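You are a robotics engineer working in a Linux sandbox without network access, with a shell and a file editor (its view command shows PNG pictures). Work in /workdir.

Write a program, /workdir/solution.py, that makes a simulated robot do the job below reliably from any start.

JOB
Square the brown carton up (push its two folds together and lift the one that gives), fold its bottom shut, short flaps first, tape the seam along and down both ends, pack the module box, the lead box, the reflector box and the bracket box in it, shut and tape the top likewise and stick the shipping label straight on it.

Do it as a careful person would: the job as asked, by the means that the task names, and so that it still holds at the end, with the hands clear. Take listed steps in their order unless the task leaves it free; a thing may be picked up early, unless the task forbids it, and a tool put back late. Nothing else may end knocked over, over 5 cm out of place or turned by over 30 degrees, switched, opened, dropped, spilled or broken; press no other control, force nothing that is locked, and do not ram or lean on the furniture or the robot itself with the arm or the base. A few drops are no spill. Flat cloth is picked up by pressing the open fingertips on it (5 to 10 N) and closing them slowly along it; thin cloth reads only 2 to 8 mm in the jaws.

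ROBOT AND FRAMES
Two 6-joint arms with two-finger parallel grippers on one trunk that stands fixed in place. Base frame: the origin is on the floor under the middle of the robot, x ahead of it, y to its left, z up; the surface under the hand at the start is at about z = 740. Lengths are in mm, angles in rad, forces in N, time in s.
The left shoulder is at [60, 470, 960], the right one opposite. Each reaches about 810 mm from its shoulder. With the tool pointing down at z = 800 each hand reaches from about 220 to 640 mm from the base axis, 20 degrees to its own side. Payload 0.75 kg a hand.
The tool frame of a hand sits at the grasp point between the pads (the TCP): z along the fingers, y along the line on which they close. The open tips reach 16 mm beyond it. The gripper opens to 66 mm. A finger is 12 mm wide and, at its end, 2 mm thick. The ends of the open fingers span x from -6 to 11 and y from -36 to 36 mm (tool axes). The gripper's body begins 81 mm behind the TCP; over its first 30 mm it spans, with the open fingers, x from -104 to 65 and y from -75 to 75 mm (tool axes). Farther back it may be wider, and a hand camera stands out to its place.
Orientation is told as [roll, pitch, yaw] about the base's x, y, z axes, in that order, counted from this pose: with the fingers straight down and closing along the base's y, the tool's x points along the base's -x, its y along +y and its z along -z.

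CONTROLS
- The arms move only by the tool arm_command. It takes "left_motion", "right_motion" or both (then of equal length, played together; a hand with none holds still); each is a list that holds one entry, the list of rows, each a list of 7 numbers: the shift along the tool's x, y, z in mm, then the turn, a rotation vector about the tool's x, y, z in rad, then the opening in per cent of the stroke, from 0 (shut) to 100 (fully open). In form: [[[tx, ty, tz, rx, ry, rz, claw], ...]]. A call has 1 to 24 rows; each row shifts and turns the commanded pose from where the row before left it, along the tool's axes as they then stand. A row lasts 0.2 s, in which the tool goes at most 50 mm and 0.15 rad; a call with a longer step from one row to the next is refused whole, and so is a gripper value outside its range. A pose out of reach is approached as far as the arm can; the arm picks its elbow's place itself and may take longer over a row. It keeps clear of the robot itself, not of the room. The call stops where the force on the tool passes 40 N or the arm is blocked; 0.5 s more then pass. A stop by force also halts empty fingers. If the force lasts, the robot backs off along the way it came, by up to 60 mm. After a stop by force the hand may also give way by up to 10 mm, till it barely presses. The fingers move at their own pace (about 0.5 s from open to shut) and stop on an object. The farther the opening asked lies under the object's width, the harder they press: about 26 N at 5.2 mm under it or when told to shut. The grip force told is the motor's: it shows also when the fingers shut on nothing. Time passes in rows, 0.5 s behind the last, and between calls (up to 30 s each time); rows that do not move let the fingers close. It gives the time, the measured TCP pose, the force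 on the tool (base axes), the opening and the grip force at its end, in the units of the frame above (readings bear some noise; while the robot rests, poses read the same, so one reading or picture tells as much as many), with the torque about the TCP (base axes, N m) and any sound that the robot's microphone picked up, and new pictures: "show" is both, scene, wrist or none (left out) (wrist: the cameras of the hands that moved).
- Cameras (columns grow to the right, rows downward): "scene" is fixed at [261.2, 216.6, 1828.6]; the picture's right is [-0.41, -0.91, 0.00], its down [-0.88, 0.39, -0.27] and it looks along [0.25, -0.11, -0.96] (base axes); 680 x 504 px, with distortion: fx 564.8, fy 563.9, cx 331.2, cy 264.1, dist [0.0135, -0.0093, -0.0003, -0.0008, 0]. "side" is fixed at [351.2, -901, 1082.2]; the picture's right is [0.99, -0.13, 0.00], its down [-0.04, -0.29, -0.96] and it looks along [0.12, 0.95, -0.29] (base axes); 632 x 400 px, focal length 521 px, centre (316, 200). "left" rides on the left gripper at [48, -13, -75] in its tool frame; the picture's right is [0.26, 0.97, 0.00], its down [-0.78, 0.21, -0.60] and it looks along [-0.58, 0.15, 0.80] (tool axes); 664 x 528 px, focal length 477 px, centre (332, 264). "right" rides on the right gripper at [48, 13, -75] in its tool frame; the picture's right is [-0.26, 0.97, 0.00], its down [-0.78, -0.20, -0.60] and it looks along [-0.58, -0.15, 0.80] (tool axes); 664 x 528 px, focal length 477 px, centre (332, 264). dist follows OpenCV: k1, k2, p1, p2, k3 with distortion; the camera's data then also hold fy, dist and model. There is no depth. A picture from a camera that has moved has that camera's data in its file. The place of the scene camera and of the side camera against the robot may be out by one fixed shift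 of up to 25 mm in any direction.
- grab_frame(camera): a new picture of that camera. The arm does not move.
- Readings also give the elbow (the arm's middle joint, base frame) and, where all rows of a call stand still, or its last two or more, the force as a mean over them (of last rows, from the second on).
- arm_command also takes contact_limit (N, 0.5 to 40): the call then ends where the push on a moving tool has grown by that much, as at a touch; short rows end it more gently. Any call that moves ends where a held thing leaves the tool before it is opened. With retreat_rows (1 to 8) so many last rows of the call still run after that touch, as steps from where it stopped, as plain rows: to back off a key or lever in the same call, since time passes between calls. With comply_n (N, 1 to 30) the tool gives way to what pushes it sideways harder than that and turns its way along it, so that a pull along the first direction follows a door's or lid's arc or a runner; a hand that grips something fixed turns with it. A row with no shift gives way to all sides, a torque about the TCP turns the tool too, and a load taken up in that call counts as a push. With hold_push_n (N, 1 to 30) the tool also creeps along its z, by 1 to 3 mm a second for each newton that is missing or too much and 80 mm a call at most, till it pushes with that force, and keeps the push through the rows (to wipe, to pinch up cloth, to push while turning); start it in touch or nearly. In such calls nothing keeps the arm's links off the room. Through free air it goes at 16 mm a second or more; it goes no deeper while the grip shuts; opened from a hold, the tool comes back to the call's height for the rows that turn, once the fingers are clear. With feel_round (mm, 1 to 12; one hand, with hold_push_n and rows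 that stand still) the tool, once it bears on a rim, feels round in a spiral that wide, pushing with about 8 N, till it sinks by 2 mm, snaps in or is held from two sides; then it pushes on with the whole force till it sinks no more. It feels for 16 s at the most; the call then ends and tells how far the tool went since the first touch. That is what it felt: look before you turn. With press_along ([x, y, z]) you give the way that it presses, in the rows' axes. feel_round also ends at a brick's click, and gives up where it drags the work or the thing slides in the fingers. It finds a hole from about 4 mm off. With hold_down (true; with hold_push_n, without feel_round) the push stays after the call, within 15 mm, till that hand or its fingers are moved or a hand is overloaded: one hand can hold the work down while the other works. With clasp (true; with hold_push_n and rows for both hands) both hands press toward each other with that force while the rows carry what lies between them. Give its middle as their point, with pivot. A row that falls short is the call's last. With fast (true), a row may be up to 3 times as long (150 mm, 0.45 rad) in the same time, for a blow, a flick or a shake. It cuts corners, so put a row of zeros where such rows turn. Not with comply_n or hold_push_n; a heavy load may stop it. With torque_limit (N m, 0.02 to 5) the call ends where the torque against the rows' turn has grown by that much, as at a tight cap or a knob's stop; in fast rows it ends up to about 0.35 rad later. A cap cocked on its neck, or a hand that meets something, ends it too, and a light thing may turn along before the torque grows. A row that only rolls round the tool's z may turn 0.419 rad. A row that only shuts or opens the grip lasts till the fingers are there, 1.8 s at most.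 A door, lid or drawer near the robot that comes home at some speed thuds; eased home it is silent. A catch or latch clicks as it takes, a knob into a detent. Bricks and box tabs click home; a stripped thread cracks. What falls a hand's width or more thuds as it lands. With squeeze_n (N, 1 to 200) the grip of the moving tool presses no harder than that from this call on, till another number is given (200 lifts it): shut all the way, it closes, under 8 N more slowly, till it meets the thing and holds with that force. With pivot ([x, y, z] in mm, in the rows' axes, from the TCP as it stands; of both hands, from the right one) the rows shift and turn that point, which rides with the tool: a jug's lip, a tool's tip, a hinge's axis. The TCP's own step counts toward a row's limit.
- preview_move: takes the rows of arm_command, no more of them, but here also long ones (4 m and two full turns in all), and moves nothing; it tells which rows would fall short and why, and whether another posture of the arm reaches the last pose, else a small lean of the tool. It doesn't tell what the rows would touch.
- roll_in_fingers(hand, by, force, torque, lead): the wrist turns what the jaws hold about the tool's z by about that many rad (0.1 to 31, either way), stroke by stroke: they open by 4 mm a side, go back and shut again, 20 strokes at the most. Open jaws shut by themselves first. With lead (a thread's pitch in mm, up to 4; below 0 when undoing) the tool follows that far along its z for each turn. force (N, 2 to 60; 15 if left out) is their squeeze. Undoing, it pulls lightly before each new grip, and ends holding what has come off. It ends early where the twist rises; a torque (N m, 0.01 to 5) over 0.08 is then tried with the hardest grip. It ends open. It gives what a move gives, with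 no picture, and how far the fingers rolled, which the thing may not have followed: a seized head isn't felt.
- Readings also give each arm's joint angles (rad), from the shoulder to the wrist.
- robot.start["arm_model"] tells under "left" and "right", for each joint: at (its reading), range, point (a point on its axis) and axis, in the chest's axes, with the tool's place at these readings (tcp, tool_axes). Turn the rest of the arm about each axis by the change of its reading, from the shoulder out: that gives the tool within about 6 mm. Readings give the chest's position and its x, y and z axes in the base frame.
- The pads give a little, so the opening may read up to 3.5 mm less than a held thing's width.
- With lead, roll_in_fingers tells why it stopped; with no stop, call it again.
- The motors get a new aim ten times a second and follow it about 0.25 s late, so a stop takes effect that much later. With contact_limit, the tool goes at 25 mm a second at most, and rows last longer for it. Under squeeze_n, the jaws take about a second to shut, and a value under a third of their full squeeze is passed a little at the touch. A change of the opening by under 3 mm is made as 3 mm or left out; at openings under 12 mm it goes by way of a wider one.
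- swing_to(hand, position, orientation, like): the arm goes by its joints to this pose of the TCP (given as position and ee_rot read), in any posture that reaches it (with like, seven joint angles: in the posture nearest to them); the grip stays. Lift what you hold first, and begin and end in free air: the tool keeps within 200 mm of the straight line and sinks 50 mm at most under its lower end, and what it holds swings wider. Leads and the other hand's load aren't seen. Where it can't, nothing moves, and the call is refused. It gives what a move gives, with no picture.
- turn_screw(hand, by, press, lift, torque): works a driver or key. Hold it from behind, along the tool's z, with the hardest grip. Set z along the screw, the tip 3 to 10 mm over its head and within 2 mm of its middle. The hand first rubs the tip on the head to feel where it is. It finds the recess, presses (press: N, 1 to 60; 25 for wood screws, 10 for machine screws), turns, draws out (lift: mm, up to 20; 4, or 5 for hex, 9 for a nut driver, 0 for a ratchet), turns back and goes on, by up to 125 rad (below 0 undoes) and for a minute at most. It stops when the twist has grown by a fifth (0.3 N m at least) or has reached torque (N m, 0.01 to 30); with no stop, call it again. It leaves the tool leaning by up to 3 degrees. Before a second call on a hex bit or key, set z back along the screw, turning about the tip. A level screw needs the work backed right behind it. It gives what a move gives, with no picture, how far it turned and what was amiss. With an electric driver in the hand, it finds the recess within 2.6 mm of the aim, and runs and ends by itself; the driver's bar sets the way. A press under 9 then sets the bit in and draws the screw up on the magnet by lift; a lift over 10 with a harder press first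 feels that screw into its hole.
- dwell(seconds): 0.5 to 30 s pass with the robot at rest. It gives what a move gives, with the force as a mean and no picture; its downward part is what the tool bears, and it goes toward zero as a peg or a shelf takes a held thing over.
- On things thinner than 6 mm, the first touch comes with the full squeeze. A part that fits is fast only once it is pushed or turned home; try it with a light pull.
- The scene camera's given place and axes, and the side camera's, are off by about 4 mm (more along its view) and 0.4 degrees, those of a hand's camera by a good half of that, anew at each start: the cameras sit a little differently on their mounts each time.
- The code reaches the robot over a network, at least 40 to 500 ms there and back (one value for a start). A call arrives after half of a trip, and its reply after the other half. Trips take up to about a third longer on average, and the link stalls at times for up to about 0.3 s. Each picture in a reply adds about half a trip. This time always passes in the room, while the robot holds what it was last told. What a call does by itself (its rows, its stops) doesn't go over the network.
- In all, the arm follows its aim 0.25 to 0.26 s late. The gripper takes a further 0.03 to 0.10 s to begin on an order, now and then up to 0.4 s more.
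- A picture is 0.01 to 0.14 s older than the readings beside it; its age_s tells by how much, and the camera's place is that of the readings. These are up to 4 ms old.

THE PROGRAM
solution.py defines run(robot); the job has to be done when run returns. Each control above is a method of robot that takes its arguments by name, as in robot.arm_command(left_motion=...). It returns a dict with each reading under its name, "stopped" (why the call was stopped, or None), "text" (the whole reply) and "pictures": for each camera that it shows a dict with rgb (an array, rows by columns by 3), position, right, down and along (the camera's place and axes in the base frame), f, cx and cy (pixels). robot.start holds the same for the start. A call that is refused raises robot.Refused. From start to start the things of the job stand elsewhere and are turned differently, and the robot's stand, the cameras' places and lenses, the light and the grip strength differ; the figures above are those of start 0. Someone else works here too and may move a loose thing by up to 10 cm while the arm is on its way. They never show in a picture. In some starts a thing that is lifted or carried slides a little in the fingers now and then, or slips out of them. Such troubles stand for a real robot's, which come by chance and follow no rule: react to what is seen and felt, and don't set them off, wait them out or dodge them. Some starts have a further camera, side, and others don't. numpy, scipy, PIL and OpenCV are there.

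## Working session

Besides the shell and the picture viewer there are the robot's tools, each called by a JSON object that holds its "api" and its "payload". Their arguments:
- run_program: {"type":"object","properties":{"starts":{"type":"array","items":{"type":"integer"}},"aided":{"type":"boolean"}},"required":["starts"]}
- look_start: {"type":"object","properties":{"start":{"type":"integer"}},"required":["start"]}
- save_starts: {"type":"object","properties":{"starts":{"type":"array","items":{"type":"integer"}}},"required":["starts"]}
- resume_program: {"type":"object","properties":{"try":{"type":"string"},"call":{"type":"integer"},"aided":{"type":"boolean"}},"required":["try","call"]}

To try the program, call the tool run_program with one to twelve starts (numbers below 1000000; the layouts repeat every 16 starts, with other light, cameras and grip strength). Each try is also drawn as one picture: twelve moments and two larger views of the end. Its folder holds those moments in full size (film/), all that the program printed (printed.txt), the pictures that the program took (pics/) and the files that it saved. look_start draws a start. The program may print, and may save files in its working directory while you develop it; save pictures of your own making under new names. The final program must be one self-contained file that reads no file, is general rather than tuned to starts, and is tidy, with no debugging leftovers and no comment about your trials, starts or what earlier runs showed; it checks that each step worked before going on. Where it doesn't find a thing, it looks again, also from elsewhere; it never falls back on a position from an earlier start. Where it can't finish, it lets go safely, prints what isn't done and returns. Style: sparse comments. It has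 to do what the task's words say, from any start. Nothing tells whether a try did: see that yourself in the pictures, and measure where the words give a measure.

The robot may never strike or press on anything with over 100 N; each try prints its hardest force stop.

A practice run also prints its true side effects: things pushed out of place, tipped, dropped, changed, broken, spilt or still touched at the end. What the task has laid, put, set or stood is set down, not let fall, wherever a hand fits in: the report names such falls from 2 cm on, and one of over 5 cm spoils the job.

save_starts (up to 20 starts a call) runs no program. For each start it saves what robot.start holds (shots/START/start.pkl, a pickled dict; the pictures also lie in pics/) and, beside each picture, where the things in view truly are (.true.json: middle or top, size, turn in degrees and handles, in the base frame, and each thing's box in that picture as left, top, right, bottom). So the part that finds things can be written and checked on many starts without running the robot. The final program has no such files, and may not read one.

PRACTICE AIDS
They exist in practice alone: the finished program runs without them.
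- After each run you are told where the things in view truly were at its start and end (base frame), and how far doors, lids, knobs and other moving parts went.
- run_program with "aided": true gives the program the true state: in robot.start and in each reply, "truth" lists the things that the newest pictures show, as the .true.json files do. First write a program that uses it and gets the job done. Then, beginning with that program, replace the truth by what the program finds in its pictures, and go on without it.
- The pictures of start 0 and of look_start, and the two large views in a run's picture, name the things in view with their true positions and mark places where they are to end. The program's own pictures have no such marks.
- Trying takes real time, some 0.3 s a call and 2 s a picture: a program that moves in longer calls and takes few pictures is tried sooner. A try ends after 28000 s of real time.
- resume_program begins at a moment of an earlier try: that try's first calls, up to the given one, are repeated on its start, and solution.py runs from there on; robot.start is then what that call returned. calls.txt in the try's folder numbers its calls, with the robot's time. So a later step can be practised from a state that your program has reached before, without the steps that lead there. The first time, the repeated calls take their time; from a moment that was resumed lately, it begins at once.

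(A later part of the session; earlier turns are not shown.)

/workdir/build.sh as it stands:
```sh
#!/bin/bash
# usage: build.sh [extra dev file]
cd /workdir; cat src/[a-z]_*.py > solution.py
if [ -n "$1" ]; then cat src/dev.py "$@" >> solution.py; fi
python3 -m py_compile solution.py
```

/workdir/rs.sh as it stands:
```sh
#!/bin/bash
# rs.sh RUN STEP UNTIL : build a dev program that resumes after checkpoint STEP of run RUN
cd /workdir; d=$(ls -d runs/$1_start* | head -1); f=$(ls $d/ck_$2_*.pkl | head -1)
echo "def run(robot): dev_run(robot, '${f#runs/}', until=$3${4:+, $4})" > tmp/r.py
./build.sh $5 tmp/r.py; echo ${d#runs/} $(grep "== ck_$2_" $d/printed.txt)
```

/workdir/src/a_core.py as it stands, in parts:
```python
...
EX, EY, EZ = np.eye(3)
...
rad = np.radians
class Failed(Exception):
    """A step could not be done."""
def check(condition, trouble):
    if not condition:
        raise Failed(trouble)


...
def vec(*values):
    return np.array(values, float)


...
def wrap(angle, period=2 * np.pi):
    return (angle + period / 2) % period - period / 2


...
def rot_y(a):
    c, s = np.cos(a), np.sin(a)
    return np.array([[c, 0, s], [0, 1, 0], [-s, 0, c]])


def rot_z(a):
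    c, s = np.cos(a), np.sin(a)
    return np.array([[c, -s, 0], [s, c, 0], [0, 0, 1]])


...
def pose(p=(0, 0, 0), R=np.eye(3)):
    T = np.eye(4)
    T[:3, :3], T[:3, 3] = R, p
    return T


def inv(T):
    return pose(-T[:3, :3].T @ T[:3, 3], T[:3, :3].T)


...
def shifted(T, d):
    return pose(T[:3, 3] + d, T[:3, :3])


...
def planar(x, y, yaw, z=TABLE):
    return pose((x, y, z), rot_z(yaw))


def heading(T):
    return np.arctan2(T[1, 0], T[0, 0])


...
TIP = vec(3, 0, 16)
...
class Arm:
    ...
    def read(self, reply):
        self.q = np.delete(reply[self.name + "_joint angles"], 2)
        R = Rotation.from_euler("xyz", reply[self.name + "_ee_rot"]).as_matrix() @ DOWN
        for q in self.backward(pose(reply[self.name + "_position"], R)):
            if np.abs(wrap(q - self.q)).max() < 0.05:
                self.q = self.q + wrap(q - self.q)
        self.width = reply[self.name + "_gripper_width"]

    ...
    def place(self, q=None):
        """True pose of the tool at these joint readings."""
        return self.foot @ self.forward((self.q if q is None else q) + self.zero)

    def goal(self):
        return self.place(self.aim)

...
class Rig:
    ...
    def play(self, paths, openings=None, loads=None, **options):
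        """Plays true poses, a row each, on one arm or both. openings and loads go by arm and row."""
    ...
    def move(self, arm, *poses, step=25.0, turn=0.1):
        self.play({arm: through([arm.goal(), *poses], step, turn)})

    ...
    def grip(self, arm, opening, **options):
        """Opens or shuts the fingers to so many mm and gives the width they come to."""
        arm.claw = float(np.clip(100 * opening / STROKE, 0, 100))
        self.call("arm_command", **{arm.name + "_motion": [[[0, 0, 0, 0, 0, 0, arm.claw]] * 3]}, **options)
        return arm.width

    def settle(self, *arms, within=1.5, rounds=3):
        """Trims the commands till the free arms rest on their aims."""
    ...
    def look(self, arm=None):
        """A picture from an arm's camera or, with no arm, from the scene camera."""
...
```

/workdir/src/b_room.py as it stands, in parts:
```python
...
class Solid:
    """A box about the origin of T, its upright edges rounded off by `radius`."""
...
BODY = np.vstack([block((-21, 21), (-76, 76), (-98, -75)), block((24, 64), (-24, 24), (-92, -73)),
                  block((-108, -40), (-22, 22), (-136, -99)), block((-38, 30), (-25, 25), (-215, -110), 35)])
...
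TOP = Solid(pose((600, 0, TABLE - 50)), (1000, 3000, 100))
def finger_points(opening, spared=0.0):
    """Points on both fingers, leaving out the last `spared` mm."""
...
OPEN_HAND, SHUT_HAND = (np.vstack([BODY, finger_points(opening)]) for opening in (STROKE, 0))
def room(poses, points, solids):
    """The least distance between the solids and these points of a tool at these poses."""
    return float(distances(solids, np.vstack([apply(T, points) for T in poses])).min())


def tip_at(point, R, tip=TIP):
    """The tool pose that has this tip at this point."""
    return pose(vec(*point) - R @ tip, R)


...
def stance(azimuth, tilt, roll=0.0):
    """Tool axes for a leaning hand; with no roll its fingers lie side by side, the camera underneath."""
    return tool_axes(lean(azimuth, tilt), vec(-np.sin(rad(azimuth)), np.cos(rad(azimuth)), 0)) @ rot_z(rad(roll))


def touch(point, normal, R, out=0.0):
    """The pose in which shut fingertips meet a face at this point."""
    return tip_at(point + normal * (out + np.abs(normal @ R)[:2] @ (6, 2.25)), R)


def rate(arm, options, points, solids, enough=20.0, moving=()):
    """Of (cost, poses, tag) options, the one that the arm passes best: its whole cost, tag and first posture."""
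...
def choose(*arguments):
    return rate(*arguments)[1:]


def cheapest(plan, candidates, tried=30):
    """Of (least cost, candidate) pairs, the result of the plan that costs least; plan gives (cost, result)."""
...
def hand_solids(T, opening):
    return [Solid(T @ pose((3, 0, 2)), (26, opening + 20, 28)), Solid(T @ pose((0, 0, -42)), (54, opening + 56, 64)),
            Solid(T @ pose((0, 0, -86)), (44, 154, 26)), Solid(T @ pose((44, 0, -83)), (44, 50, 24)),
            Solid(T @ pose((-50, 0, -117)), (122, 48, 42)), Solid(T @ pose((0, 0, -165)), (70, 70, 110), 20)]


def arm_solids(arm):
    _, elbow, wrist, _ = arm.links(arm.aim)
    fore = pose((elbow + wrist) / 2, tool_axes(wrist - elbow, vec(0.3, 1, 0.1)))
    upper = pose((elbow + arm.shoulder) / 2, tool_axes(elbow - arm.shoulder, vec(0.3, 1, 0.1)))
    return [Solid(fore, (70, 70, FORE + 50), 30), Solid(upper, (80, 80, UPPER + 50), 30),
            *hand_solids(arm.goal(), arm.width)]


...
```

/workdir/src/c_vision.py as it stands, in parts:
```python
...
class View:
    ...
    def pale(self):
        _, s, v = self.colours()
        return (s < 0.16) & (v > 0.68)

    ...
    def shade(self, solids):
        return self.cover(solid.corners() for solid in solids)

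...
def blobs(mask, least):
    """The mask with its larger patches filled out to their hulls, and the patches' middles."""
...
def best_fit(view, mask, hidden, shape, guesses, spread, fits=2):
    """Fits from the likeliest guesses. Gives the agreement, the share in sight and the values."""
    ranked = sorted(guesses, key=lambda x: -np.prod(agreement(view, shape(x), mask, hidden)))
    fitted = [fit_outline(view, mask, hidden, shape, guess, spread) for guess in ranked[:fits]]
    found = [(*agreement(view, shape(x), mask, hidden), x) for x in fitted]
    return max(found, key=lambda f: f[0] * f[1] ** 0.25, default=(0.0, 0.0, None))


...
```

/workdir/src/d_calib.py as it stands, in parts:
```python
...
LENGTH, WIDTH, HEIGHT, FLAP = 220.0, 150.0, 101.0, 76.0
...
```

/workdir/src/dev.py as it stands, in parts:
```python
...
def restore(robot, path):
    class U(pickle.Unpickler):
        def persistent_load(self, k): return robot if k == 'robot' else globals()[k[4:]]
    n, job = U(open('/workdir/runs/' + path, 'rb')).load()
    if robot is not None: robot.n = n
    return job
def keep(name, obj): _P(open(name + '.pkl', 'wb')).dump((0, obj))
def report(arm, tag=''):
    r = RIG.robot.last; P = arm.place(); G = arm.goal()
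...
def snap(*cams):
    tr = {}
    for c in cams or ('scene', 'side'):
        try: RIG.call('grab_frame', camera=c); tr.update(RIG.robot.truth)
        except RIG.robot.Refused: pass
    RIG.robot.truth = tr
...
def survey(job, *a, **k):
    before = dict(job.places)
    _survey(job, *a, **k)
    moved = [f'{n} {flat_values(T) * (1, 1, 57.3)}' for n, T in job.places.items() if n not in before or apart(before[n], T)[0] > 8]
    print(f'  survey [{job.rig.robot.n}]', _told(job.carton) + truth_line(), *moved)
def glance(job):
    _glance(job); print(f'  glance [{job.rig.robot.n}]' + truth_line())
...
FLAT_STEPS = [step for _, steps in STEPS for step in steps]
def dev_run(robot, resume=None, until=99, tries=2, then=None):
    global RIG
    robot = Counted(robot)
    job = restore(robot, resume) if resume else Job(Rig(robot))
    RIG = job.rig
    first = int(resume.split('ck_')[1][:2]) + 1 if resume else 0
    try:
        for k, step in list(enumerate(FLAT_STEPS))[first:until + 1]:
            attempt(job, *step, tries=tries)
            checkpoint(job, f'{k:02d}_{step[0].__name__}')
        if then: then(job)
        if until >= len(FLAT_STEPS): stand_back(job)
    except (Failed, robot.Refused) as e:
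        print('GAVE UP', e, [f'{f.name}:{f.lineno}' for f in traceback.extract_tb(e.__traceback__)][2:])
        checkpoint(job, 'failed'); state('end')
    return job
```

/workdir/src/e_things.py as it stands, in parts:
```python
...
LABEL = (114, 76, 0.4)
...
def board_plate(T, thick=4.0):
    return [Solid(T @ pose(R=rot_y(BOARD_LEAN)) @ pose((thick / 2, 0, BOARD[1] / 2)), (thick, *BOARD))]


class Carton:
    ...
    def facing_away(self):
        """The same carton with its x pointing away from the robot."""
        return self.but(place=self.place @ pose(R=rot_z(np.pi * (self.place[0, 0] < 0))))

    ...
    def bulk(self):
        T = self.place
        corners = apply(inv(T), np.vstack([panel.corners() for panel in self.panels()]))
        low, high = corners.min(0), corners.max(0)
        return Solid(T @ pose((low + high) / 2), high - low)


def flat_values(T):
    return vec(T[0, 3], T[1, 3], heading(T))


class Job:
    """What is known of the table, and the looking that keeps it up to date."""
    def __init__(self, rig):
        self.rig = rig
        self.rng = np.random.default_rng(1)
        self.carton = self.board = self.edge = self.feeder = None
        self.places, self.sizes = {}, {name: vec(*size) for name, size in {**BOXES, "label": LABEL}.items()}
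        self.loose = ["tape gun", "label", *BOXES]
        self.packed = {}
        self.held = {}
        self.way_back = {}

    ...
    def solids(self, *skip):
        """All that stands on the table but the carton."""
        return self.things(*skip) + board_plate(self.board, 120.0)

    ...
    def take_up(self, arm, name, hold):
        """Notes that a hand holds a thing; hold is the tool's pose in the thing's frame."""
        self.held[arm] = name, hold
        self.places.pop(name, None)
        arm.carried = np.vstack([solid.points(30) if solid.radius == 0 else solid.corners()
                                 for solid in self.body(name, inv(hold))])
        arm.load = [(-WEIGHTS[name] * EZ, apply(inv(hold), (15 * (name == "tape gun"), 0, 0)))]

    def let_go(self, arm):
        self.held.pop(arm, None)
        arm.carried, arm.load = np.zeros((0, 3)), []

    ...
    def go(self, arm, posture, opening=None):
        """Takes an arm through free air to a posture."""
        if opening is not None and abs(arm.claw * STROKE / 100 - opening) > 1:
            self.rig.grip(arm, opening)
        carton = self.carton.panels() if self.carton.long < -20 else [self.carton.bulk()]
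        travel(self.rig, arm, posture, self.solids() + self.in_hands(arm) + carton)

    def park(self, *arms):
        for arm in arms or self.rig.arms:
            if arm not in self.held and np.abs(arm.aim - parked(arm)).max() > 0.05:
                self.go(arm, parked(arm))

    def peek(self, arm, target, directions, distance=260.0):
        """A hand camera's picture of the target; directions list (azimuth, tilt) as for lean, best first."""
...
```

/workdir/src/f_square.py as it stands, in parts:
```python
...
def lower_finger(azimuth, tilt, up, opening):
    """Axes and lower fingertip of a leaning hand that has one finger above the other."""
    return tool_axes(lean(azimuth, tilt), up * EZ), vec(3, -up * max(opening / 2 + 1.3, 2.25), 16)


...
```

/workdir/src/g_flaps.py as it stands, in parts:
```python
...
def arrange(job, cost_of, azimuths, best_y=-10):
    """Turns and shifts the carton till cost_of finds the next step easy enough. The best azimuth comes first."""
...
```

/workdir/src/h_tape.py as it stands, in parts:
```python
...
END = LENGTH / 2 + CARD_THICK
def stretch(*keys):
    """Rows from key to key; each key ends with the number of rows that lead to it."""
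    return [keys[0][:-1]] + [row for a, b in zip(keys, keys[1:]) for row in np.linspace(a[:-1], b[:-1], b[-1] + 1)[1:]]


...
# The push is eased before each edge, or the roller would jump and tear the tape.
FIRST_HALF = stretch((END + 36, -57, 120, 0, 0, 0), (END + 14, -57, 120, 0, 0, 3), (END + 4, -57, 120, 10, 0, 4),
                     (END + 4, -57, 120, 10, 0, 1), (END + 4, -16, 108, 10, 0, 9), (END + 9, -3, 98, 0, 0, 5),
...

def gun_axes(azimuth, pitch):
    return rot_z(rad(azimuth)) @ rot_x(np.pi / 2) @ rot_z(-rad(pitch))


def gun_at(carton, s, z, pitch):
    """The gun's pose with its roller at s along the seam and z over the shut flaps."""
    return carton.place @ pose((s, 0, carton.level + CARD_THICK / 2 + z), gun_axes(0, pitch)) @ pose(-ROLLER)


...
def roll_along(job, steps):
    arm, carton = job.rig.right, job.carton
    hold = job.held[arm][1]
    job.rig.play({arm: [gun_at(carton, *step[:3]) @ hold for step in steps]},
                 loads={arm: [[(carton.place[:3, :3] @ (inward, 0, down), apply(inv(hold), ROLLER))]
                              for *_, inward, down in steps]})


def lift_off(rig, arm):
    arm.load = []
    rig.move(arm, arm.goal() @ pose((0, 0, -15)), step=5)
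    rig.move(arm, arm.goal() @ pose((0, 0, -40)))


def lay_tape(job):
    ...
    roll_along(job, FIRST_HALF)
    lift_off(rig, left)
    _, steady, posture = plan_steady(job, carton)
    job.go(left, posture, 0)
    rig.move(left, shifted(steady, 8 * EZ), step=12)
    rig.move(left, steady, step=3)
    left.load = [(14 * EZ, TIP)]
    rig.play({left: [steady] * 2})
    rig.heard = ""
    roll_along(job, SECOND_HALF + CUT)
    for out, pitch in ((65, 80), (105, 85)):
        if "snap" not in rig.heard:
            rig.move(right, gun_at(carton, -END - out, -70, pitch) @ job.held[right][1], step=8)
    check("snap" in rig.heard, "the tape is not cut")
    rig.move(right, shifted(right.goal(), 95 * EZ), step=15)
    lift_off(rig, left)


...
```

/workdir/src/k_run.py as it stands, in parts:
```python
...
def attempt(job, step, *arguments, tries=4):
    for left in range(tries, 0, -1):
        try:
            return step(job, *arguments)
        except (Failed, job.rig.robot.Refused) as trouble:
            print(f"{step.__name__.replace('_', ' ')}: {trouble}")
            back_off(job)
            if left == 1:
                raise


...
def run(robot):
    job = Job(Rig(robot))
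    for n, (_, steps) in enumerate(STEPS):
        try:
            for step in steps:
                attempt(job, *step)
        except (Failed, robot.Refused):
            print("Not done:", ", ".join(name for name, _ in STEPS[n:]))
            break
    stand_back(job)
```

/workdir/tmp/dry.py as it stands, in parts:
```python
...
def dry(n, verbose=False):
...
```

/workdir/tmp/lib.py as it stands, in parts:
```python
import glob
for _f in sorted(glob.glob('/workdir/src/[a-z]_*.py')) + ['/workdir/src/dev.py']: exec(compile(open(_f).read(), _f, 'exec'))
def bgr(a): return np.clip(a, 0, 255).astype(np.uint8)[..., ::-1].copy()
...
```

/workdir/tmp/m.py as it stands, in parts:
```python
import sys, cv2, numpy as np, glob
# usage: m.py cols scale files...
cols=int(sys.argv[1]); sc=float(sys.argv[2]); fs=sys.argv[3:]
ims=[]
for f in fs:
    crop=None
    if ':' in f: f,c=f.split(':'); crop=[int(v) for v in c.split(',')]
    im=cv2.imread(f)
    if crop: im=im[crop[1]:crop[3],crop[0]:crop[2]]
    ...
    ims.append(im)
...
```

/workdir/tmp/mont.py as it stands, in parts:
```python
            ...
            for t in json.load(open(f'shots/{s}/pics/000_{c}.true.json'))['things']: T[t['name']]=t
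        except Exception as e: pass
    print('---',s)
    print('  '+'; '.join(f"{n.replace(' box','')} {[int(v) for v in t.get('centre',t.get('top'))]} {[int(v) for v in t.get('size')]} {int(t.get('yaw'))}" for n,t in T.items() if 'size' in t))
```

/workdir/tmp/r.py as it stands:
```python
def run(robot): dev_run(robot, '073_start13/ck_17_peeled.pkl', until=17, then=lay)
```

View /workdir/tmp/m.png

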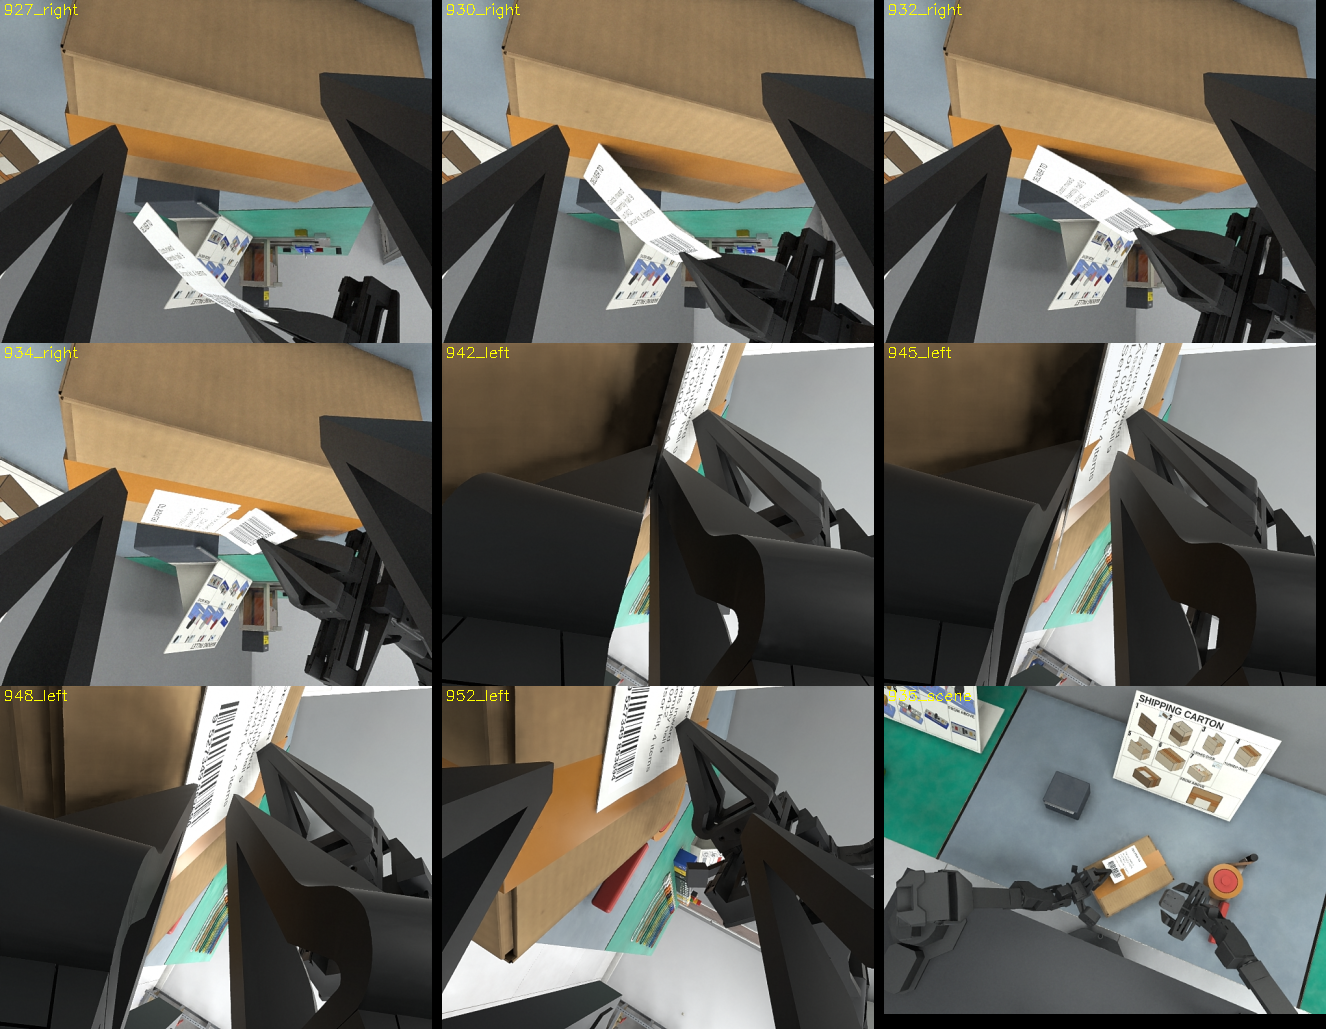

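```bash
cd /workdir && cat > src/j_label.py <<'E'


# ---------------------------------------------------------------- the label

LABEL_END = LABEL[0] / 2
PINCH = vec(13 - LABEL_END, 0, 0)
DROOP = rad(11)
RUBBING = [(30, 0), (51, 0), (-52, 0), (-52, 27), (51, 27), (51, -27), (-52, -27)]


def pinching(up, tilt):
    return lower_finger(0, 90 - tilt, up, 0)[0]


def plan_peel(job):
    """The left hand's way onto the label's free end and off the feeder with it."""
    label, options = job.places["label"], []
    for up in (1, -1):
        for turn in (0, 20, -20):
            for tilt in (14, 20, 26):
                spots = [((-45, 0, 12), tilt), ((-25, 0, 0), tilt), ((0, 0, 0), tilt), ((0, 0, 12), tilt + 4),
                         ((4, 0, 40), 32), ((-10, 0, 100), 32)]
                poses = [label @ tip_at(PINCH + d, rot_z(rad(turn)) @ pinching(up, t)) for d, t in spots]
                options.append((tilt / 20 + abs(turn) / 10, poses, (poses, label @ pose(PINCH, rot_y(rad(tilt) + DROOP)) @ pose(-PINCH))))
    return choose(job.rig.left, options, np.vstack([BODY, finger_points(26)]), job.solids("label") + [job.carton.bulk(), TOP], 12)


def laying(spot, hold):
    """The left hand's way down with the label: the far end touches first and the hand swings about it."""
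    first = spot @ pose((LABEL_END, 0, 0), rot_y(rad(26) + DROOP)) @ pose((-LABEL_END, 0, 0)) @ hold
    reach = LABEL_END - PINCH[0] - 2
    arc = [spot[:3, :3] @ (reach * vec(-np.cos(a), 0, np.sin(a))) for a in np.linspace(rad(26) + DROOP, rad(4), 12)]
    return [shifted(first, 40 * EZ)] + [shifted(first, point - arc[0]) for point in arc]


def plan_rub(job, spot, solids=()):
    options = []
    for azimuth in (130, 100, 160, 70):
        for tilt in (25, 35):
            for roll in (0, 180):
                R = stance(azimuth, tilt, roll)
                poses = [spot @ touch(vec(*point, 0), EZ, R) for point in RUBBING]
                poses.insert(0, shifted(poses[0], 50 * EZ))
                if not solids or room(poses[:2], SHUT_HAND, solids) > 18:
                    options.append((tilt / 40, poses, poses))
    return rate(job.rig.right, options, SHUT_HAND, job.solids("label"))


def plan_label(job, carton, hold):
    """On which half of the top the label goes, and both hands' ways there."""
    def plan(spot):
        way = laying(spot, hold)
        beside = Solid(carton.top() @ pose((0, 0, -55)), (2 * END, WIDTH + 6, 106))
        cost, _, posture = rate(job.rig.left, [(0, way + [shifted(way[-1], spot[:3, :3] @ (-50, 0, 30))], None)],
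                                BODY, job.solids("label") + [beside, TOP], 15)
        more, *rubbing = plan_rub(job, spot, hand_solids(way[-1], 12))
        return cost + more, (cost + more, spot, posture, rubbing)

    top = carton.facing_away().top()
    return cheapest(plan, [(0, top @ pose((0, y, 0), rot_z(yaw))) for y in (31, -31) for yaw in (0, np.pi)])


def peel_label(job):
    rig, arm = job.rig, job.rig.left
    (poses, held), _ = plan_peel(job)
    hold = inv(held) @ poses[2]
    arrange(job, lambda carton: plan_label(job, carton, hold)[0] / 2, (-40, -55, -25, -70))
    (poses, held), posture = plan_peel(job)
    job.go(arm, posture, 26)
    job.glance()
    rig.move(arm, poses[1], step=8)
    rig.settle(arm, within=1.0)
    rig.move(arm, poses[2], step=5)
    rig.grip(arm, 0)
    rig.move(arm, *poses[3:], step=4, turn=0.04)
    job.take_up(arm, "label", inv(held) @ poses[2])
    job.loose.remove("label")


def sight_label(job, T):
    """The label's pose near T, shifted and turned in its own plane, or None."""
    view = job.rig.look()
    hands = [solid for arm in job.rig.arms for solid in arm_solids(arm)]
    hidden = view.shade(hands + board_plate(job.board))
    fit, share, x = best_fit(view, blobs(view.pale() & ~hidden, 300)[0], hidden,
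                             lambda v: [Solid(T @ planar(*v, 0), LABEL)], [np.zeros(3)], (8, 8, 0.2))
    return T @ planar(*x, 0) if fit > 0.8 and share > 0.45 else None


def lay_label(job):
    rig = job.rig
    left, right = rig.arms
    hold = job.held[left][1]
    _, spot, posture, (rubbing, rub_posture) = plan_label(job, job.carton, hold)
    job.go(left, posture)
    rig.settle(left)
    job.glance()
    seen = sight_label(job, left.place() @ inv(hold))
    if seen is None:
        job.let_go(left)
        job.loose.append("label")
        raise Failed("the label is not in the fingers")
    way = laying(spot, inv(seen) @ left.place())
    rig.move(left, *way[:2], step=6)
    rig.play({left: way[2:]})
    job.let_go(left)
    job.label = spot
    job.go(right, rub_posture, 0)
    rig.move(right, shifted(rubbing[1], 8 * EZ), step=12)
    rig.move(right, rubbing[1], step=3)
    right.load = [(10 * EZ, TIP)]
    rig.play({right: [rubbing[1]] * 2})
    lower = way[-1][:3, 1] * np.sign(way[-1][2, 1])
    rig.play({left: [shifted(way[-1], lower * opening / 2) for opening in (4, 8, 12, 12, 12)]}, {left: [12] * 5})
    rig.move(left, shifted(left.goal(), spot[:3, :3] @ (-22, 0, 1)), step=3)
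    rig.move(left, shifted(left.goal(), spot[:3, :3] @ (-30, 0, 30)), step=8)
    lift_off(rig, right)


def rub_label(job):
    rig, arm = job.rig, job.rig.right
    _, poses, posture = plan_rub(job, job.label)
    job.go(arm, posture, 0)
    rig.move(arm, shifted(poses[1], 8 * EZ), step=12)
    rig.move(arm, poses[1], step=3)
    arm.load = [(6 * EZ, TIP)]
    rig.move(arm, *poses[1:], step=7)
    lift_off(rig, arm)


def stick_label(job):
    left = job.rig.left
    job.survey(wanted=["label"] * ("label" in job.loose))
    if "label" in job.loose:
        peel_label(job)
    if left in job.held:
        lay_label(job)
    job.park(left)
    rub_label(job)
    job.survey()
    top = job.carton.top()
    spots = [top @ pose((0, y, 0)) for y in (31, -31)]
    seen = [inv(top) @ T for T in (sight_label(job, spot) for spot in spots) if T is not None]
    check(seen and abs(wrap(heading(seen[0]), np.pi)) < rad(5), "the label does not lie straight on the carton")
E
cat > tmp/x2.py <<'E'
def lab(tag, *cams):
    snap(*cams)
    t = RIG.robot.truth.get('shipping label')
    print(tag, RIG.robot.n, t and {k: v for k, v in t.items() if k not in ('box', 'name')})
_sl = sight_label
def sight_label(job, T):
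    r = _sl(job, T); t = RIG.robot.truth.get('shipping label')
    print('  sight_label', None if r is None else (flat_values(inv(T) @ r) * (1, 1, 57.3), r[:3, 3], np.degrees(heading(r))), t and (t['centre'], t['yaw'], t['foot_top_z']))
    return r
def close(job):
    lab('end', 'scene')
    job.peek(job.rig.left, job.label[:3, 3], [(-40, 78), (-60, 75), (-40, 65)], 180)
E
./rs.sh 071 17 18 then=close tmp/x2.py
```

```text
071_start13 == ck_17_tape_seam: call 798 t 1877 cpu 3
```

{"api": "resume_program", "payload": {"try": "071_start13", "call": 798, "aided": true}}

```text
start 13: the program ran to its end; ended at 2015 s after 90 calls; force stops 0; side effects: none; picture: runs/076_start13/film.png
truly, at the start (base frame, mm): brown carton middle [425.0, 55.0, 742.0], turned -90.0 degrees; module box middle [305.0, 272.0, 758.0], turned -105.0 degrees; brown carton inside top [380.0, 55.0, 818.0], turned -90.0 degrees; lead box middle [445.0, 244.0, 755.0], turned 174.0 degrees; reflector box middle [401.0, 463.0, 751.0], turned 10.0 degrees; bracket box middle [419.0, -461.0, 756.0], turned 79.0 degrees; shipping label middle [555.0, 270.0, 815.0], turned -90.0 degrees; brown carton back bottom flap middle [336.0, -95.0, 751.0], turned to 0.0 degrees (shut 90.0, open 0.0); brown carton front bottom flap middle [336.0, 55.0, 742.0], turned to 0.0 degrees (shut 90.0, open 0.0); brown carton right bottom flap middle [340.0, -130.0, 744.0], turned to -0.0 degrees (shut 90.0, open 0.0); brown carton left bottom flap middle [340.0, 90.0, 748.0], turned to 0.0 degrees (shut 90.0, open 0.0); label feeder middle [581.0, 270.0, 777.0], turned -90.0 degrees; brown carton back wall middle [425.0, -95.0, 751.0], turned to 178.0 degrees (shut 90.0, open 0.0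); brown carton right wall middle [425.0, -130.0, 744.0], turned to 2.0 degrees (shut 90.0, open 0.0); brown carton left wall middle [425.0, 90.0, 748.0], turned to 2.0 degrees (shut 90.0, open 0.0); brown carton back top flap middle [514.0, -95.0, 751.0], turned to 0.0 degrees (shut 90.0, open 0.0)
truly, at the end (base frame, mm): brown carton middle [347.0, -68.0, 792.0], turned 136.0 degrees; shipping label middle [421.0, 12.0, 845.0], turned -134.0 degrees
truly, parts that move: brown carton back bottom flap turns from 90 (shut) to 0 (open) degrees: 0 at the start, 0 to 0 on the way, 0 at the end; brown carton front bottom flap turns from 90 (shut) to 0 (open) degrees: 0 at the start, 0 to 90 on the way, 90 at the end; brown carton right bottom flap turns from 90 (shut) to 0 (open) degrees: -0 at the start, -0 to -0 on the way, -0 at the end; brown carton left bottom flap turns from 90 (shut) to 0 (open) degrees: 0 at the start, 0 to 0 on the way, 0 at the end; brown carton back wall turns from 90 (shut) to 0 (open) degrees: 178 at the start, 89.9 to 178 on the way, 89.9 at the end; brown carton right wall turns from 90 (shut) to 0 (open) degrees: 2 at the start, 2 to 90.1 on the way, 90.1 at the end; brown carton left wall turns from 90 (shut) to 0 (open) degrees: 2 at the start, 2 to 90.1 on the way, 90.1 at the end; brown carton back top flap turns from 90 (shut) to 0 (open) degrees: 0 at the start, 0 to 90.3 on the way, 90.3 at the end
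  survey [804] [403.  -9.] az -40 103 th 90 short 88 long 90 | true [([353.0, -69.0, 792.0], 140.0, 90)]
  glance [811] | true [403. -10. 792.] az -40 axis [  0   0 100] th 90 bt=90 fb=90 ft=90 lt=90 rt=90
  glance [821] | true [403. -10. 792.] az -40 axis [  0   0 100] th 90 bt=90 fb=90 ft=90 lt=90 rt=90
  sight_label (array([-0.6,  1.6,  0.4]), array([432.4,  10.6, 919.9]), np.float64(-38.7349693345319)) ([431.0, 10.0, 920.0], -129.0, [886.0, 953.0])
stick label: the carton is not as it should be
stick label: the carton is not as it should be
GAVE UP the carton is not as it should be ['stick_label:2407', 'survey:2560', 'survey:1329', 'check:20']
== ck_failed: call 886 t 2014 cpu 8
end [888] | true [([347.0, -68.0, 792.0], 136.0, 90)]
```

```bash
cd /workdir && python3 - <<'E'
s = open('src/j_label.py').read()
s = s.replace('''RUBBING = [(30, 0), (51, 0), (-52, 0), (-52, 27), (51, 27), (51, -27), (-52, -27)]
''', '''DABS = [(s, 0) for s in (30, 49, 12, -5, -22, -37, -51)] + [(s * way, 27 * way) for way in (1, -1) for s in range(-50, 51, 20)]
''')
s = s.replace("for point in RUBBING]", "for point in DABS]")
s = s.replace('''    rig.move(arm, shifted(poses[1], 8 * EZ), step=12)
    rig.move(arm, poses[1], step=3)
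    arm.load = [(6 * EZ, TIP)]
    rig.move(arm, *poses[1:], step=7)
    lift_off(rig, arm)
''', '''    rig.move(arm, shifted(poses[1], 8 * EZ), step=12)
    dab = [(7, 0), (3, 0), (0, 9), (0, 9), (1, 0), (7, 0)]
    rig.play({arm: [shifted(T, up * EZ) for T in poses[1:] for up, _ in dab]},
             loads={arm: [[(push * EZ, TIP)] for _ in DABS for _, push in dab]})
    lift_off(rig, arm)
''')
s = s.replace('plan_rub', 'plan_press').replace('rub_label', 'press_label').replace('rubbing', 'pressing').replace('rub_posture', 'press_posture')
open('src/j_label.py', 'w').write(s)
s = open('src/e_things.py').read()
s = s.replace("self.carton = self.board = self.edge = self.feeder = None", "self.carton = self.board = self.edge = self.feeder = self.label = None")
s = s.replace('''> 0.052
''', '''> 0.052
        if self.label is not None:
            mask |= blobs(view.pale() & ~view.shade(board_plate(self.board)), 300)[0]
''')
open('src/e_things.py', 'w').write(s)
s = open('src/dev.py').read()
s = s.replace("    if robot is not None: robot.n = n\n", "    if robot is not None: robot.n = n\n    if isinstance(job, Job):\n        for k, v in vars(Job(job.rig)).items(): vars(job).setdefault(k, v)\n")
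open('src/dev.py', 'w').write(s)
E
./rs.sh 071 17 18 then=close tmp/x2.py
```

```text
071_start13 == ck_17_tape_seam: call 798 t 1877 cpu 3
```

{"api": "resume_program", "payload": {"try": "071_start13", "call": 798, "aided": true}}

```text
start 13: the program ran to its end; ended at 1982 s after 62 calls; force stops 0; side effects: none; picture: runs/077_start13/film.png
truly, at the start (base frame, mm): brown carton middle [425.0, 55.0, 742.0], turned -90.0 degrees; module box middle [305.0, 272.0, 758.0], turned -105.0 degrees; brown carton inside top [380.0, 55.0, 818.0], turned -90.0 degrees; lead box middle [445.0, 244.0, 755.0], turned 174.0 degrees; reflector box middle [401.0, 463.0, 751.0], turned 10.0 degrees; bracket box middle [419.0, -461.0, 756.0], turned 79.0 degrees; shipping label middle [555.0, 270.0, 815.0], turned -90.0 degrees; brown carton back bottom flap middle [336.0, -95.0, 751.0], turned to 0.0 degrees (shut 90.0, open 0.0); brown carton front bottom flap middle [336.0, 55.0, 742.0], turned to 0.0 degrees (shut 90.0, open 0.0); brown carton right bottom flap middle [340.0, -130.0, 744.0], turned to -0.0 degrees (shut 90.0, open 0.0); brown carton left bottom flap middle [340.0, 90.0, 748.0], turned to 0.0 degrees (shut 90.0, open 0.0); label feeder middle [581.0, 270.0, 777.0], turned -90.0 degrees; brown carton back wall middle [425.0, -95.0, 751.0], turned to 178.0 degrees (shut 90.0, open 0.0); brown carton right wall middle [425.0, -130.0, 744.0], turned to 2.0 degrees (shut 90.0, open 0.0); brown carton left wall middle [425.0, 90.0, 748.0], turned to 2.0 degrees (shut 90.0, open 0.0); brown carton back top flap middle [514.0, -95.0, 751.0], turned to 0.0 degrees (shut 90.0, open 0.0)
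truly, at the end (base frame, mm): brown carton middle [353.0, -69.0, 792.0], turned 140.0 degrees; shipping label middle [421.0, 16.0, 845.0], turned -130.0 degrees; brown carton right top flap middle [346.0, 37.0, 839.0], turned to 90.0 degrees (shut 90.0, open 0.0); brown carton back top flap middle [427.0, 20.0, 843.0], turned to 90.3 degrees (shut 90.0, open 0.0); brown carton right wall middle [317.0, 62.0, 792.0], turned to 90.1 degrees (shut 90.0, open 0.0); brown carton front top flap middle [378.0, -40.0, 843.0], turned to 90.2 degrees (shut 90.0, open 0.0); brown carton back wall middle [452.0, 49.0, 792.0], turned to 89.9 degrees (shut 90.0, open 0.0); brown carton left top flap middle [459.0, -57.0, 839.0], turned to 90.0 degrees (shut 90.0, open 0.0); brown carton front bottom flap middle [378.0, -40.0, 742.0], turned to 90.0 degrees (shut 90.0, open 0.0); brown carton left wall middle [489.0, -82.0, 792.0], turned to 90.0 degrees (shut 90.0, open 0.0); label feeder middle [581.0, 270.0, 777.0], turned -90.0 degrees; red tape gun middle [469.0, -304.0, 769.0], turned 0.0 degrees
truly, parts that move: brown carton back bottom flap turns from 90 (shut) to 0 (open) degrees: 0 at the start, 0 to 0 on the way, 0 at the end; brown carton front bottom flap turns from 90 (shut) to 0 (open) degrees: 0 at the start, 0 to 90 on the way, 90 at the end; brown carton right bottom flap turns from 90 (shut) to 0 (open) degrees: -0 at the start, -0 to -0 on the way, -0 at the end; brown carton left bottom flap turns from 90 (shut) to 0 (open) degrees: 0 at the start, 0 to 0 on the way, 0 at the end; brown carton back wall turns from 90 (shut) to 0 (open) degrees: 178 at the start, 89.9 to 178 on the way, 89.9 at the end; brown carton right wall turns from 90 (shut) to 0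 (open) degrees: 2 at the start, 2 to 90.1 on the way, 90.1 at the end; brown carton left wall turns from 90 (shut) to 0 (open) degrees: 2 at the start, 2 to 90.1 on the way, 90 at the end; brown carton back top flap turns from 90 (shut) to 0 (open) degrees: 0 at the start, 0 to 90.3 on the way, 90.3 at the end
  survey [804] [403.  -9.] az -40 103 th 90 short 88 long 90 | true [([353.0, -69.0, 792.0], 140.0, 90)]
  glance [811] | true [403. -10. 792.] az -40 axis [  0   0 100] th 90 bt=90 fb=90 ft=90 lt=90 rt=90
  glance [820] | true [403. -10. 792.] az -40 axis [  0   0 100] th 90 bt=90 fb=90 ft=90 lt=90 rt=90
  sight_label (array([ 0.5, -0.9, -0.1]), array([431.4,   8. , 919.2]), np.float64(-39.37088910907104)) ([430.0, 7.0, 920.0], -130.0, [886.0, 953.0])
  survey [851] [403.  -9.] az -40 103 th 90 short 88 long 90 | true [([353.0, -69.0, 792.0], 140.0, 90)]
  sight_label (array([-1.9,  1.3,  0.1]), array([422. ,  17.6, 844.4]), np.float64(-39.47791307049449)) ([421.0, 16.0, 845.0], -130.0, [845.0, 845.0])
  sight_label (array([-1.9, 63. ,  0.2]), array([421.8,  17.4, 844.4]), np.float64(-39.42003896431422)) ([421.0, 16.0, 845.0], -130.0, [845.0, 845.0])
== ck_18_stick_label: call 853 t 1973 cpu 2
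end 854 {'centre': [421.0, 16.0, 845.0], 'size': [76.0, 114.0, 0.0], 'yaw': -130.0, 'tilt': 0, 'foot_top_z': [845.0, 845.0]}
```

```bash
cd /workdir; python3 tmp/m.py 2 1 $(ls runs/077_start13/pics/*left.png | tail -1) $(ls runs/077_start13/pics/*scene.png | tail -1); cat tmp/dry.py tmp/dbg.py
```

```text
# kinematic dry run with perfect perception: python3 tmp/dry.py layouts...
import sys
exec(open('/workdir/tmp/lib.py').read())
TR = pickle.load(open('/workdir/tmp/layouts.pkl', 'rb'))
class Fake:
    class Refused(Exception): pass
    def __init__(s, n): s.start = pickle.load(open(f'/workdir/shots/{n}/start.pkl', 'rb')); s.t = 0; s.calls = 0
    def reply(s, **k):
        r = dict(time=s.t, stopped=None, text='heard: snap', pictures={}, truth=[])
        for a in RIG.arms:
            T = a.forward(a.aim); r[a.name + '_position'] = T[:3, 3]; r[a.name + '_ee_rot'] = Rotation.from_matrix(T[:3, :3] @ DOWN).as_euler('xyz'); r[a.name + '_joint angles'] = np.insert(a.aim, 2, 0)
            w = 0
            for name, P in list(JOB.places.items()):
                if name == 'tape gun' and np.linalg.norm(apply(P, (-39, -18, 0)) - T[:3, 3]) < 15: w = 22
                if name in BOXES and distances([Solid(P, JOB.sizes[name])], T[:3, 3])[0] < 8 and s.open[a.name]: w = np.abs(T[:3, 1] @ P[:3, :3]) @ JOB.sizes[name]
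            if a in JOB.held: w = a.width
            r[a.name + '_gripper_width'] = max(a.claw * .66, w); r[a.name + '_contact_force'] = r[a.name + '_ft_torque'] = [0, 0, 0]
            s.open[a.name] = r[a.name + '_gripper_width'] > 10
        s.calls += 1
        return r
    open = dict(left=True, right=True)
    arm_command = swing_to = dwell = grab_frame = reply
def fake_survey(job, *expected, free=(), wanted=()):
    job.park()
    c = job.carton
    if c.lying and c.angle > 30: c.angle = 45.0
    if 'drawn' in vars(job): job.places[job.drawn[0]] = job.drawn[1]; del job.drawn
Job.survey = fake_survey; Job.glance = lambda job: None
Job.sight = lambda *a: True
Job.sight_carton = lambda job, view, expected, *a, **k: expected[0]
Rig.look = lambda *a: None
tape_on = lambda *a: np.ones(3)
def seam_taped(job):
    job.n_seam = getattr(job, 'n_seam', 0) + 1
    return 0.0 if job.n_seam == 3 else 1.0
Job.look_in_hand = lambda *a: None
_draw = draw_near
def draw_near(job, name):
    B = job.places[name]; job.drawn = (name, shifted(B, -75 * unit((B[:3, 3] - job.rig.left.shoulder) * (1, 1, 0)))); print('   (draw near)', name); _draw(job, name)
def dry(n, verbose=False):
    global RIG, JOB
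    robot = Fake(n % 16); RIG = Rig(robot); JOB = job = Job(RIG); L = TR[n]
    job.edge, job.board, job.carton = L['edge'], planar(*L['board']), Carton(planar(*L['carton']), angle=2.0, lying=True)
    job.places = {k: v.copy() for k, v in L['places'].items()}; job.feeder = job.places['label']
    for a in RIG.arms: RIG.swing(a, parked(a))
    out = []
    for k, step in list(enumerate(FLAT_STEPS))[2:]:
        t = time.process_time(); c = robot.calls
        try: step[0](job, *step[1:])
        except Failed as e:
            print(n, 'FAILED', k, step[0].__name__, step[1:], e, [f'{f.name}:{f.lineno}' for f in traceback.extract_tb(e.__traceback__)][1:], _told(job.carton)); return job
        if verbose: print(' ', k, step[0].__name__, f'{time.process_time() - t:.1f}s {robot.calls - c} calls', _told(job.carton))
    stand_back(job)
    print(n, 'ok', robot.calls, 'calls', _told(job.carton), {k[:3]: v[:2, 3].round() for k, v in job.packed.items()})
    return job
if __name__ == '__main__':
    ns = [int(a) for a in sys.argv[1:]] or range(16)
    for n in ns: dry(n, len(ns) == 1); sys.stdout.flush()
import sys; _a=sys.argv; __name__='x'
exec(open('/workdir/tmp/dry.py').read())
_rate=rate; LOG=[]
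def rate(arm, options, points, solids, enough=20.0, moving=()):
    try: return _rate(arm, options, points, solids, enough, moving)
    except Failed:
        LOG.append((arm, options, points, solids, moving)); raise
def explain(arm, options, points, solids, moving):
    rows=[]
    for cost,poses,tag in options:
        d=[room(poses,points,[s]) for s in solids]; k=int(np.argmin(d))
        mv=min([room([T], points, there) for T, there in zip(poses, moving)],default=999)
        sp=posture_for(arm, poses[:1]+through(poses,20,.15), arm.aim)[0]
        pl=room(poses,OPEN_HAND,[PLATE]); pi=int(np.argmin([room([T],points,[solids[k]]) for T in poses]))
        rows.append((min(d[k],mv,pl,sp*100+6),f'cost {cost:.2f} solid {k}/{len(solids)} at {solids[k].T[:3,3].round()} pose {pi} d {d[k]:.0f} plate {pl:.0f} moving {mv:.0f} spare {sp:.2f}'))
    print(arm.name,len(options),'options')
    for r in sorted(rows,key=lambda r:-r[0])[:4]: print('   ',r[1])
job=dry(int(_a[1]))
for l in LOG[-int(_a[2]) if len(_a)>2 else -2:]: explain(*l)
if len(_a)>3:
    for arm,options,*_ in LOG[-int(_a[2]):]:
        for c,poses,tag in options[:int(_a[3])]:
            for q in arm.postures(poses[0]):
                rows=[]
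                for T in poses:
                    q=arm.solve(T,q)
                    if q is None: rows.append(None); break
                    rows.append(np.degrees(q).round().astype(int).tolist())
                print(arm.name,tag if np.isscalar(tag) else '',rows[::max(1,len(rows)//5)]+rows[-1:])
```

View /workdir/tmp/m.png

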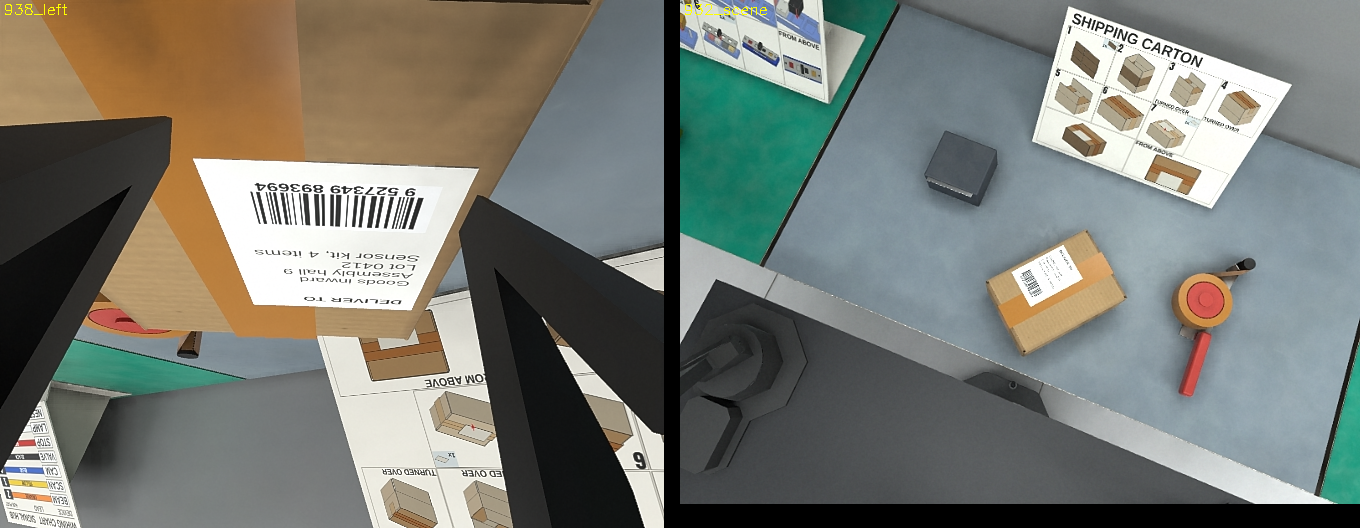

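```bash
cd /workdir && python3 - <<'E'
s = open('src/h_tape.py').read()
a, b = s.index('FIRST_HALF = '), s.index('\n\n\ndef gun_axes')
s = s[:a] + '''FIRST_HALF = stretch((END + 36, -42, 120, 0, 0, 0), (END + 14, -42, 120, 0, 0, 3), (END + 4, -42, 120, 10, 0, 4),
                     (END + 4, -42, 120, 10, 0, 1), (END + 4, -12, 110, 10, 0, 8), (END + 10, 0, 102, 0, 0, 5),
                     (END + 10, 22, 98, 0, 0, 5), (END - 6, 24, 96, 0, 0, 4), (END - 10, 10, 94, 0, 6, 4), (0, 10, 88, 0, 6, 18))
SECOND_HALF = stretch((-5, 10, 86, 0, 6, 0), (-END, 10, 36, 0, 6, 20), (-END - 4, 10, 34, 0, 0, 2), (-END - 24, 9, 32, 0, 0, 5),
                      (-END - 22, -8, 32, 0, 0, 4), (-END - 4, -10, 32, -9, 0, 4), (-END - 4, -40, 32, -9, 0, 9))
CUT = stretch((-END - 4, -40, 32, -9, 0, 0), (-END - 6, -48, 52, -4, 0, 8), (-END - 20, -48, 58, 0, 0, 4),
              (-END - 45, -48, 68, 0, 0, 4), (-END - 105, -55, 85, 0, 0, 9))''' + s[b:]
s = s.replace('''    rig.heard = ""
    roll_along(job, SECOND_HALF + CUT)
    for out, pitch in ((65, 80), (105, 85)):
        if "snap" not in rig.heard:
            rig.move(right, gun_at(carton, -END - out, -70, pitch) @ job.held[right][1], step=8)
    check("snap" in rig.heard, "the tape is not cut")
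''', '''    roll_along(job, SECOND_HALF + CUT)
''')
open('src/h_tape.py', 'w').write(s)
s = open('src/k_run.py').read()
s = s.replace("except (Failed, job.rig.robot.Refused) as trouble:", "except Exception as trouble:").replace("except (Failed, robot.Refused):", "except Exception:")
s = s.replace('''                except Failed:
                    continue
''', '''                except (Failed, rig.robot.Refused):
                    continue
''')
open('src/k_run.py', 'w').write(s)
s = open('src/dev.py').read()
s = s.replace("    except (Failed, robot.Refused) as e:\n        print('GAVE UP', e,", "    except Exception as e:\n        print('GAVE UP', repr(e),")
open('src/dev.py', 'w').write(s)
s = open('tmp/dry.py').read()
s = s.replace("Job.look_in_hand", "sight_label = lambda job, T: T\nJob.look_in_hand")
open('tmp/dry.py', 'w').write(s)
E
(python3 tmp/dry.py 0 1 2 3 4 5 6 7 > tmp/d1.txt 2>&1 &  python3 tmp/dry.py 8 9 10 11 12 13 14 15 > tmp/d2.txt 2>&1; wait); cut -c1-260 tmp/d1.txt tmp/d2.txt
```

```text
0 FAILED 2 open_flat () there is no room to open the carton ['open_flat:218', 'slide_flat:127', 'plan_flat_place:120'] [414.  85.] az 25 lying th 2 short 0 long 0
1 ok 519 calls [397. -10.] az -36 103 th 90 short 88 long 90 {'mod': array([ 0., 44.]), 'lea': array([  0., -36.]), 'ref': array([  0., -30.]), 'bra': array([  0., -30.])}
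2 ok 536 calls [399. -10.] az -36 103 th 90 short 88 long 90 {'mod': array([ 0., 44.]), 'lea': array([  0., -36.]), 'ref': array([  0., -30.]), 'bra': array([  0., -30.])}
3 FAILED 2 open_flat () there is no room to open the carton ['open_flat:218', 'slide_flat:127', 'plan_flat_place:120'] [389. 115.] az -20 lying th 2 short 0 long 0
   (draw near) lead box
4 FAILED 12 pack ('lead box',) the left hand finds no way to get there ['pack:162', 'pick:132', 'draw_near:40', 'draw_near:122', 'choose:130', 'rate:125', 'check:20'] [403.  38.] az -10 103 th 90 short 0 long -50
5 FAILED 2 open_flat () there is no room to open the carton ['open_flat:218', 'slide_flat:127', 'plan_flat_place:120'] [397. 156.] az 4 lying th 2 short 0 long 0
6 FAILED 6 fold_long_flaps () the seam is too far for the tape gun ['fold_long_flaps:100', 'arrange:205', 'cheapest:147', 'cheapest:140', 'plan:187', '<lambda>:100', 'taping_cost:97', 'plan_track:44', 'check:20'] [400.  30.] az 69 177 th 90 short 88 long 0
7 FAILED 6 fold_long_flaps () the seam is too far for the tape gun ['fold_long_flaps:100', 'arrange:205', 'cheapest:147', 'cheapest:140', 'plan:187', '<lambda>:100', 'taping_cost:97', 'plan_track:44', 'check:20'] [400.  -0.] az 69 177 th 90 short 88 long 0
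8 FAILED 2 open_flat () there is no room to open the carton ['open_flat:218', 'slide_flat:127', 'plan_flat_place:120'] [475. -45.] az 0 lying th 2 short 0 long 0
9 ok 533 calls [399. -10.] az -36 103 th 90 short 88 long 90 {'mod': array([ 0., 44.]), 'lea': array([  0., -36.]), 'ref': array([  0., -30.]), 'bra': array([  0., -30.])}
10 FAILED 2 open_flat () there is no room to open the carton ['open_flat:218', 'slide_flat:127', 'plan_flat_place:120'] [440.  -4.] az 13 lying th 2 short 0 long 0
11 ok 536 calls [401. -10.] az -36 103 th 90 short 88 long 90 {'mod': array([ 0., 44.]), 'lea': array([  0., -36.]), 'ref': array([  0., -30.]), 'bra': array([  0., -30.])}
12 ok 527 calls [397. -10.] az -36 103 th 90 short 88 long 90 {'mod': array([ 0., 44.]), 'lea': array([  0., -36.]), 'ref': array([  0., -30.]), 'bra': array([  0., -30.])}
13 ok 552 calls [399. -10.] az -36 103 th 90 short 88 long 90 {'mod': array([ 0., 44.]), 'lea': array([  0., -36.]), 'ref': array([  0., -30.]), 'bra': array([  0., -30.])}
14 ok 531 calls [397. -10.] az -36 103 th 90 short 88 long 90 {'mod': array([ 0., 44.]), 'lea': array([  0., -36.]), 'ref': array([  0., -30.]), 'bra': array([  0., -30.])}
15 ok 529 calls [399. -10.] az -36 103 th 90 short 88 long 90 {'mod': array([ 0., 44.]), 'lea': array([  0., -36.]), 'ref': array([  0., -30.]), 'bra': array([  0., -30.])}
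```

```bash
cd /workdir && python3 - <<'E'
s = open('src/dev.py').read()
s = s.replace('''def dev_run(robot, resume=None, until=99, tries=2, then=None):
    global RIG
''', '''def quiet_run(robot, **k):
    import builtins, io
    global print
    log = open('log.txt', 'w'); short = []
    def print(*a):
        line = ' '.join(str(x) for x in a); log.write(line + '\\n'); log.flush()
        if not line.startswith((' ', '==')) or 'STOPPED' in line or 'thud' in line: short.append(line[:170])
    dev_run(robot, **k)
    builtins.print('\\n'.join(short[:4] + short[4:][-5:]))
def dev_run(robot, resume=None, until=99, tries=2, then=None):
    global RIG
''')
open('src/dev.py', 'w').write(s)
E
echo "def run(robot): quiet_run(robot, tries=3)" > tmp/full.py; ./build.sh tmp/full.py
```

```text
(no output)
```

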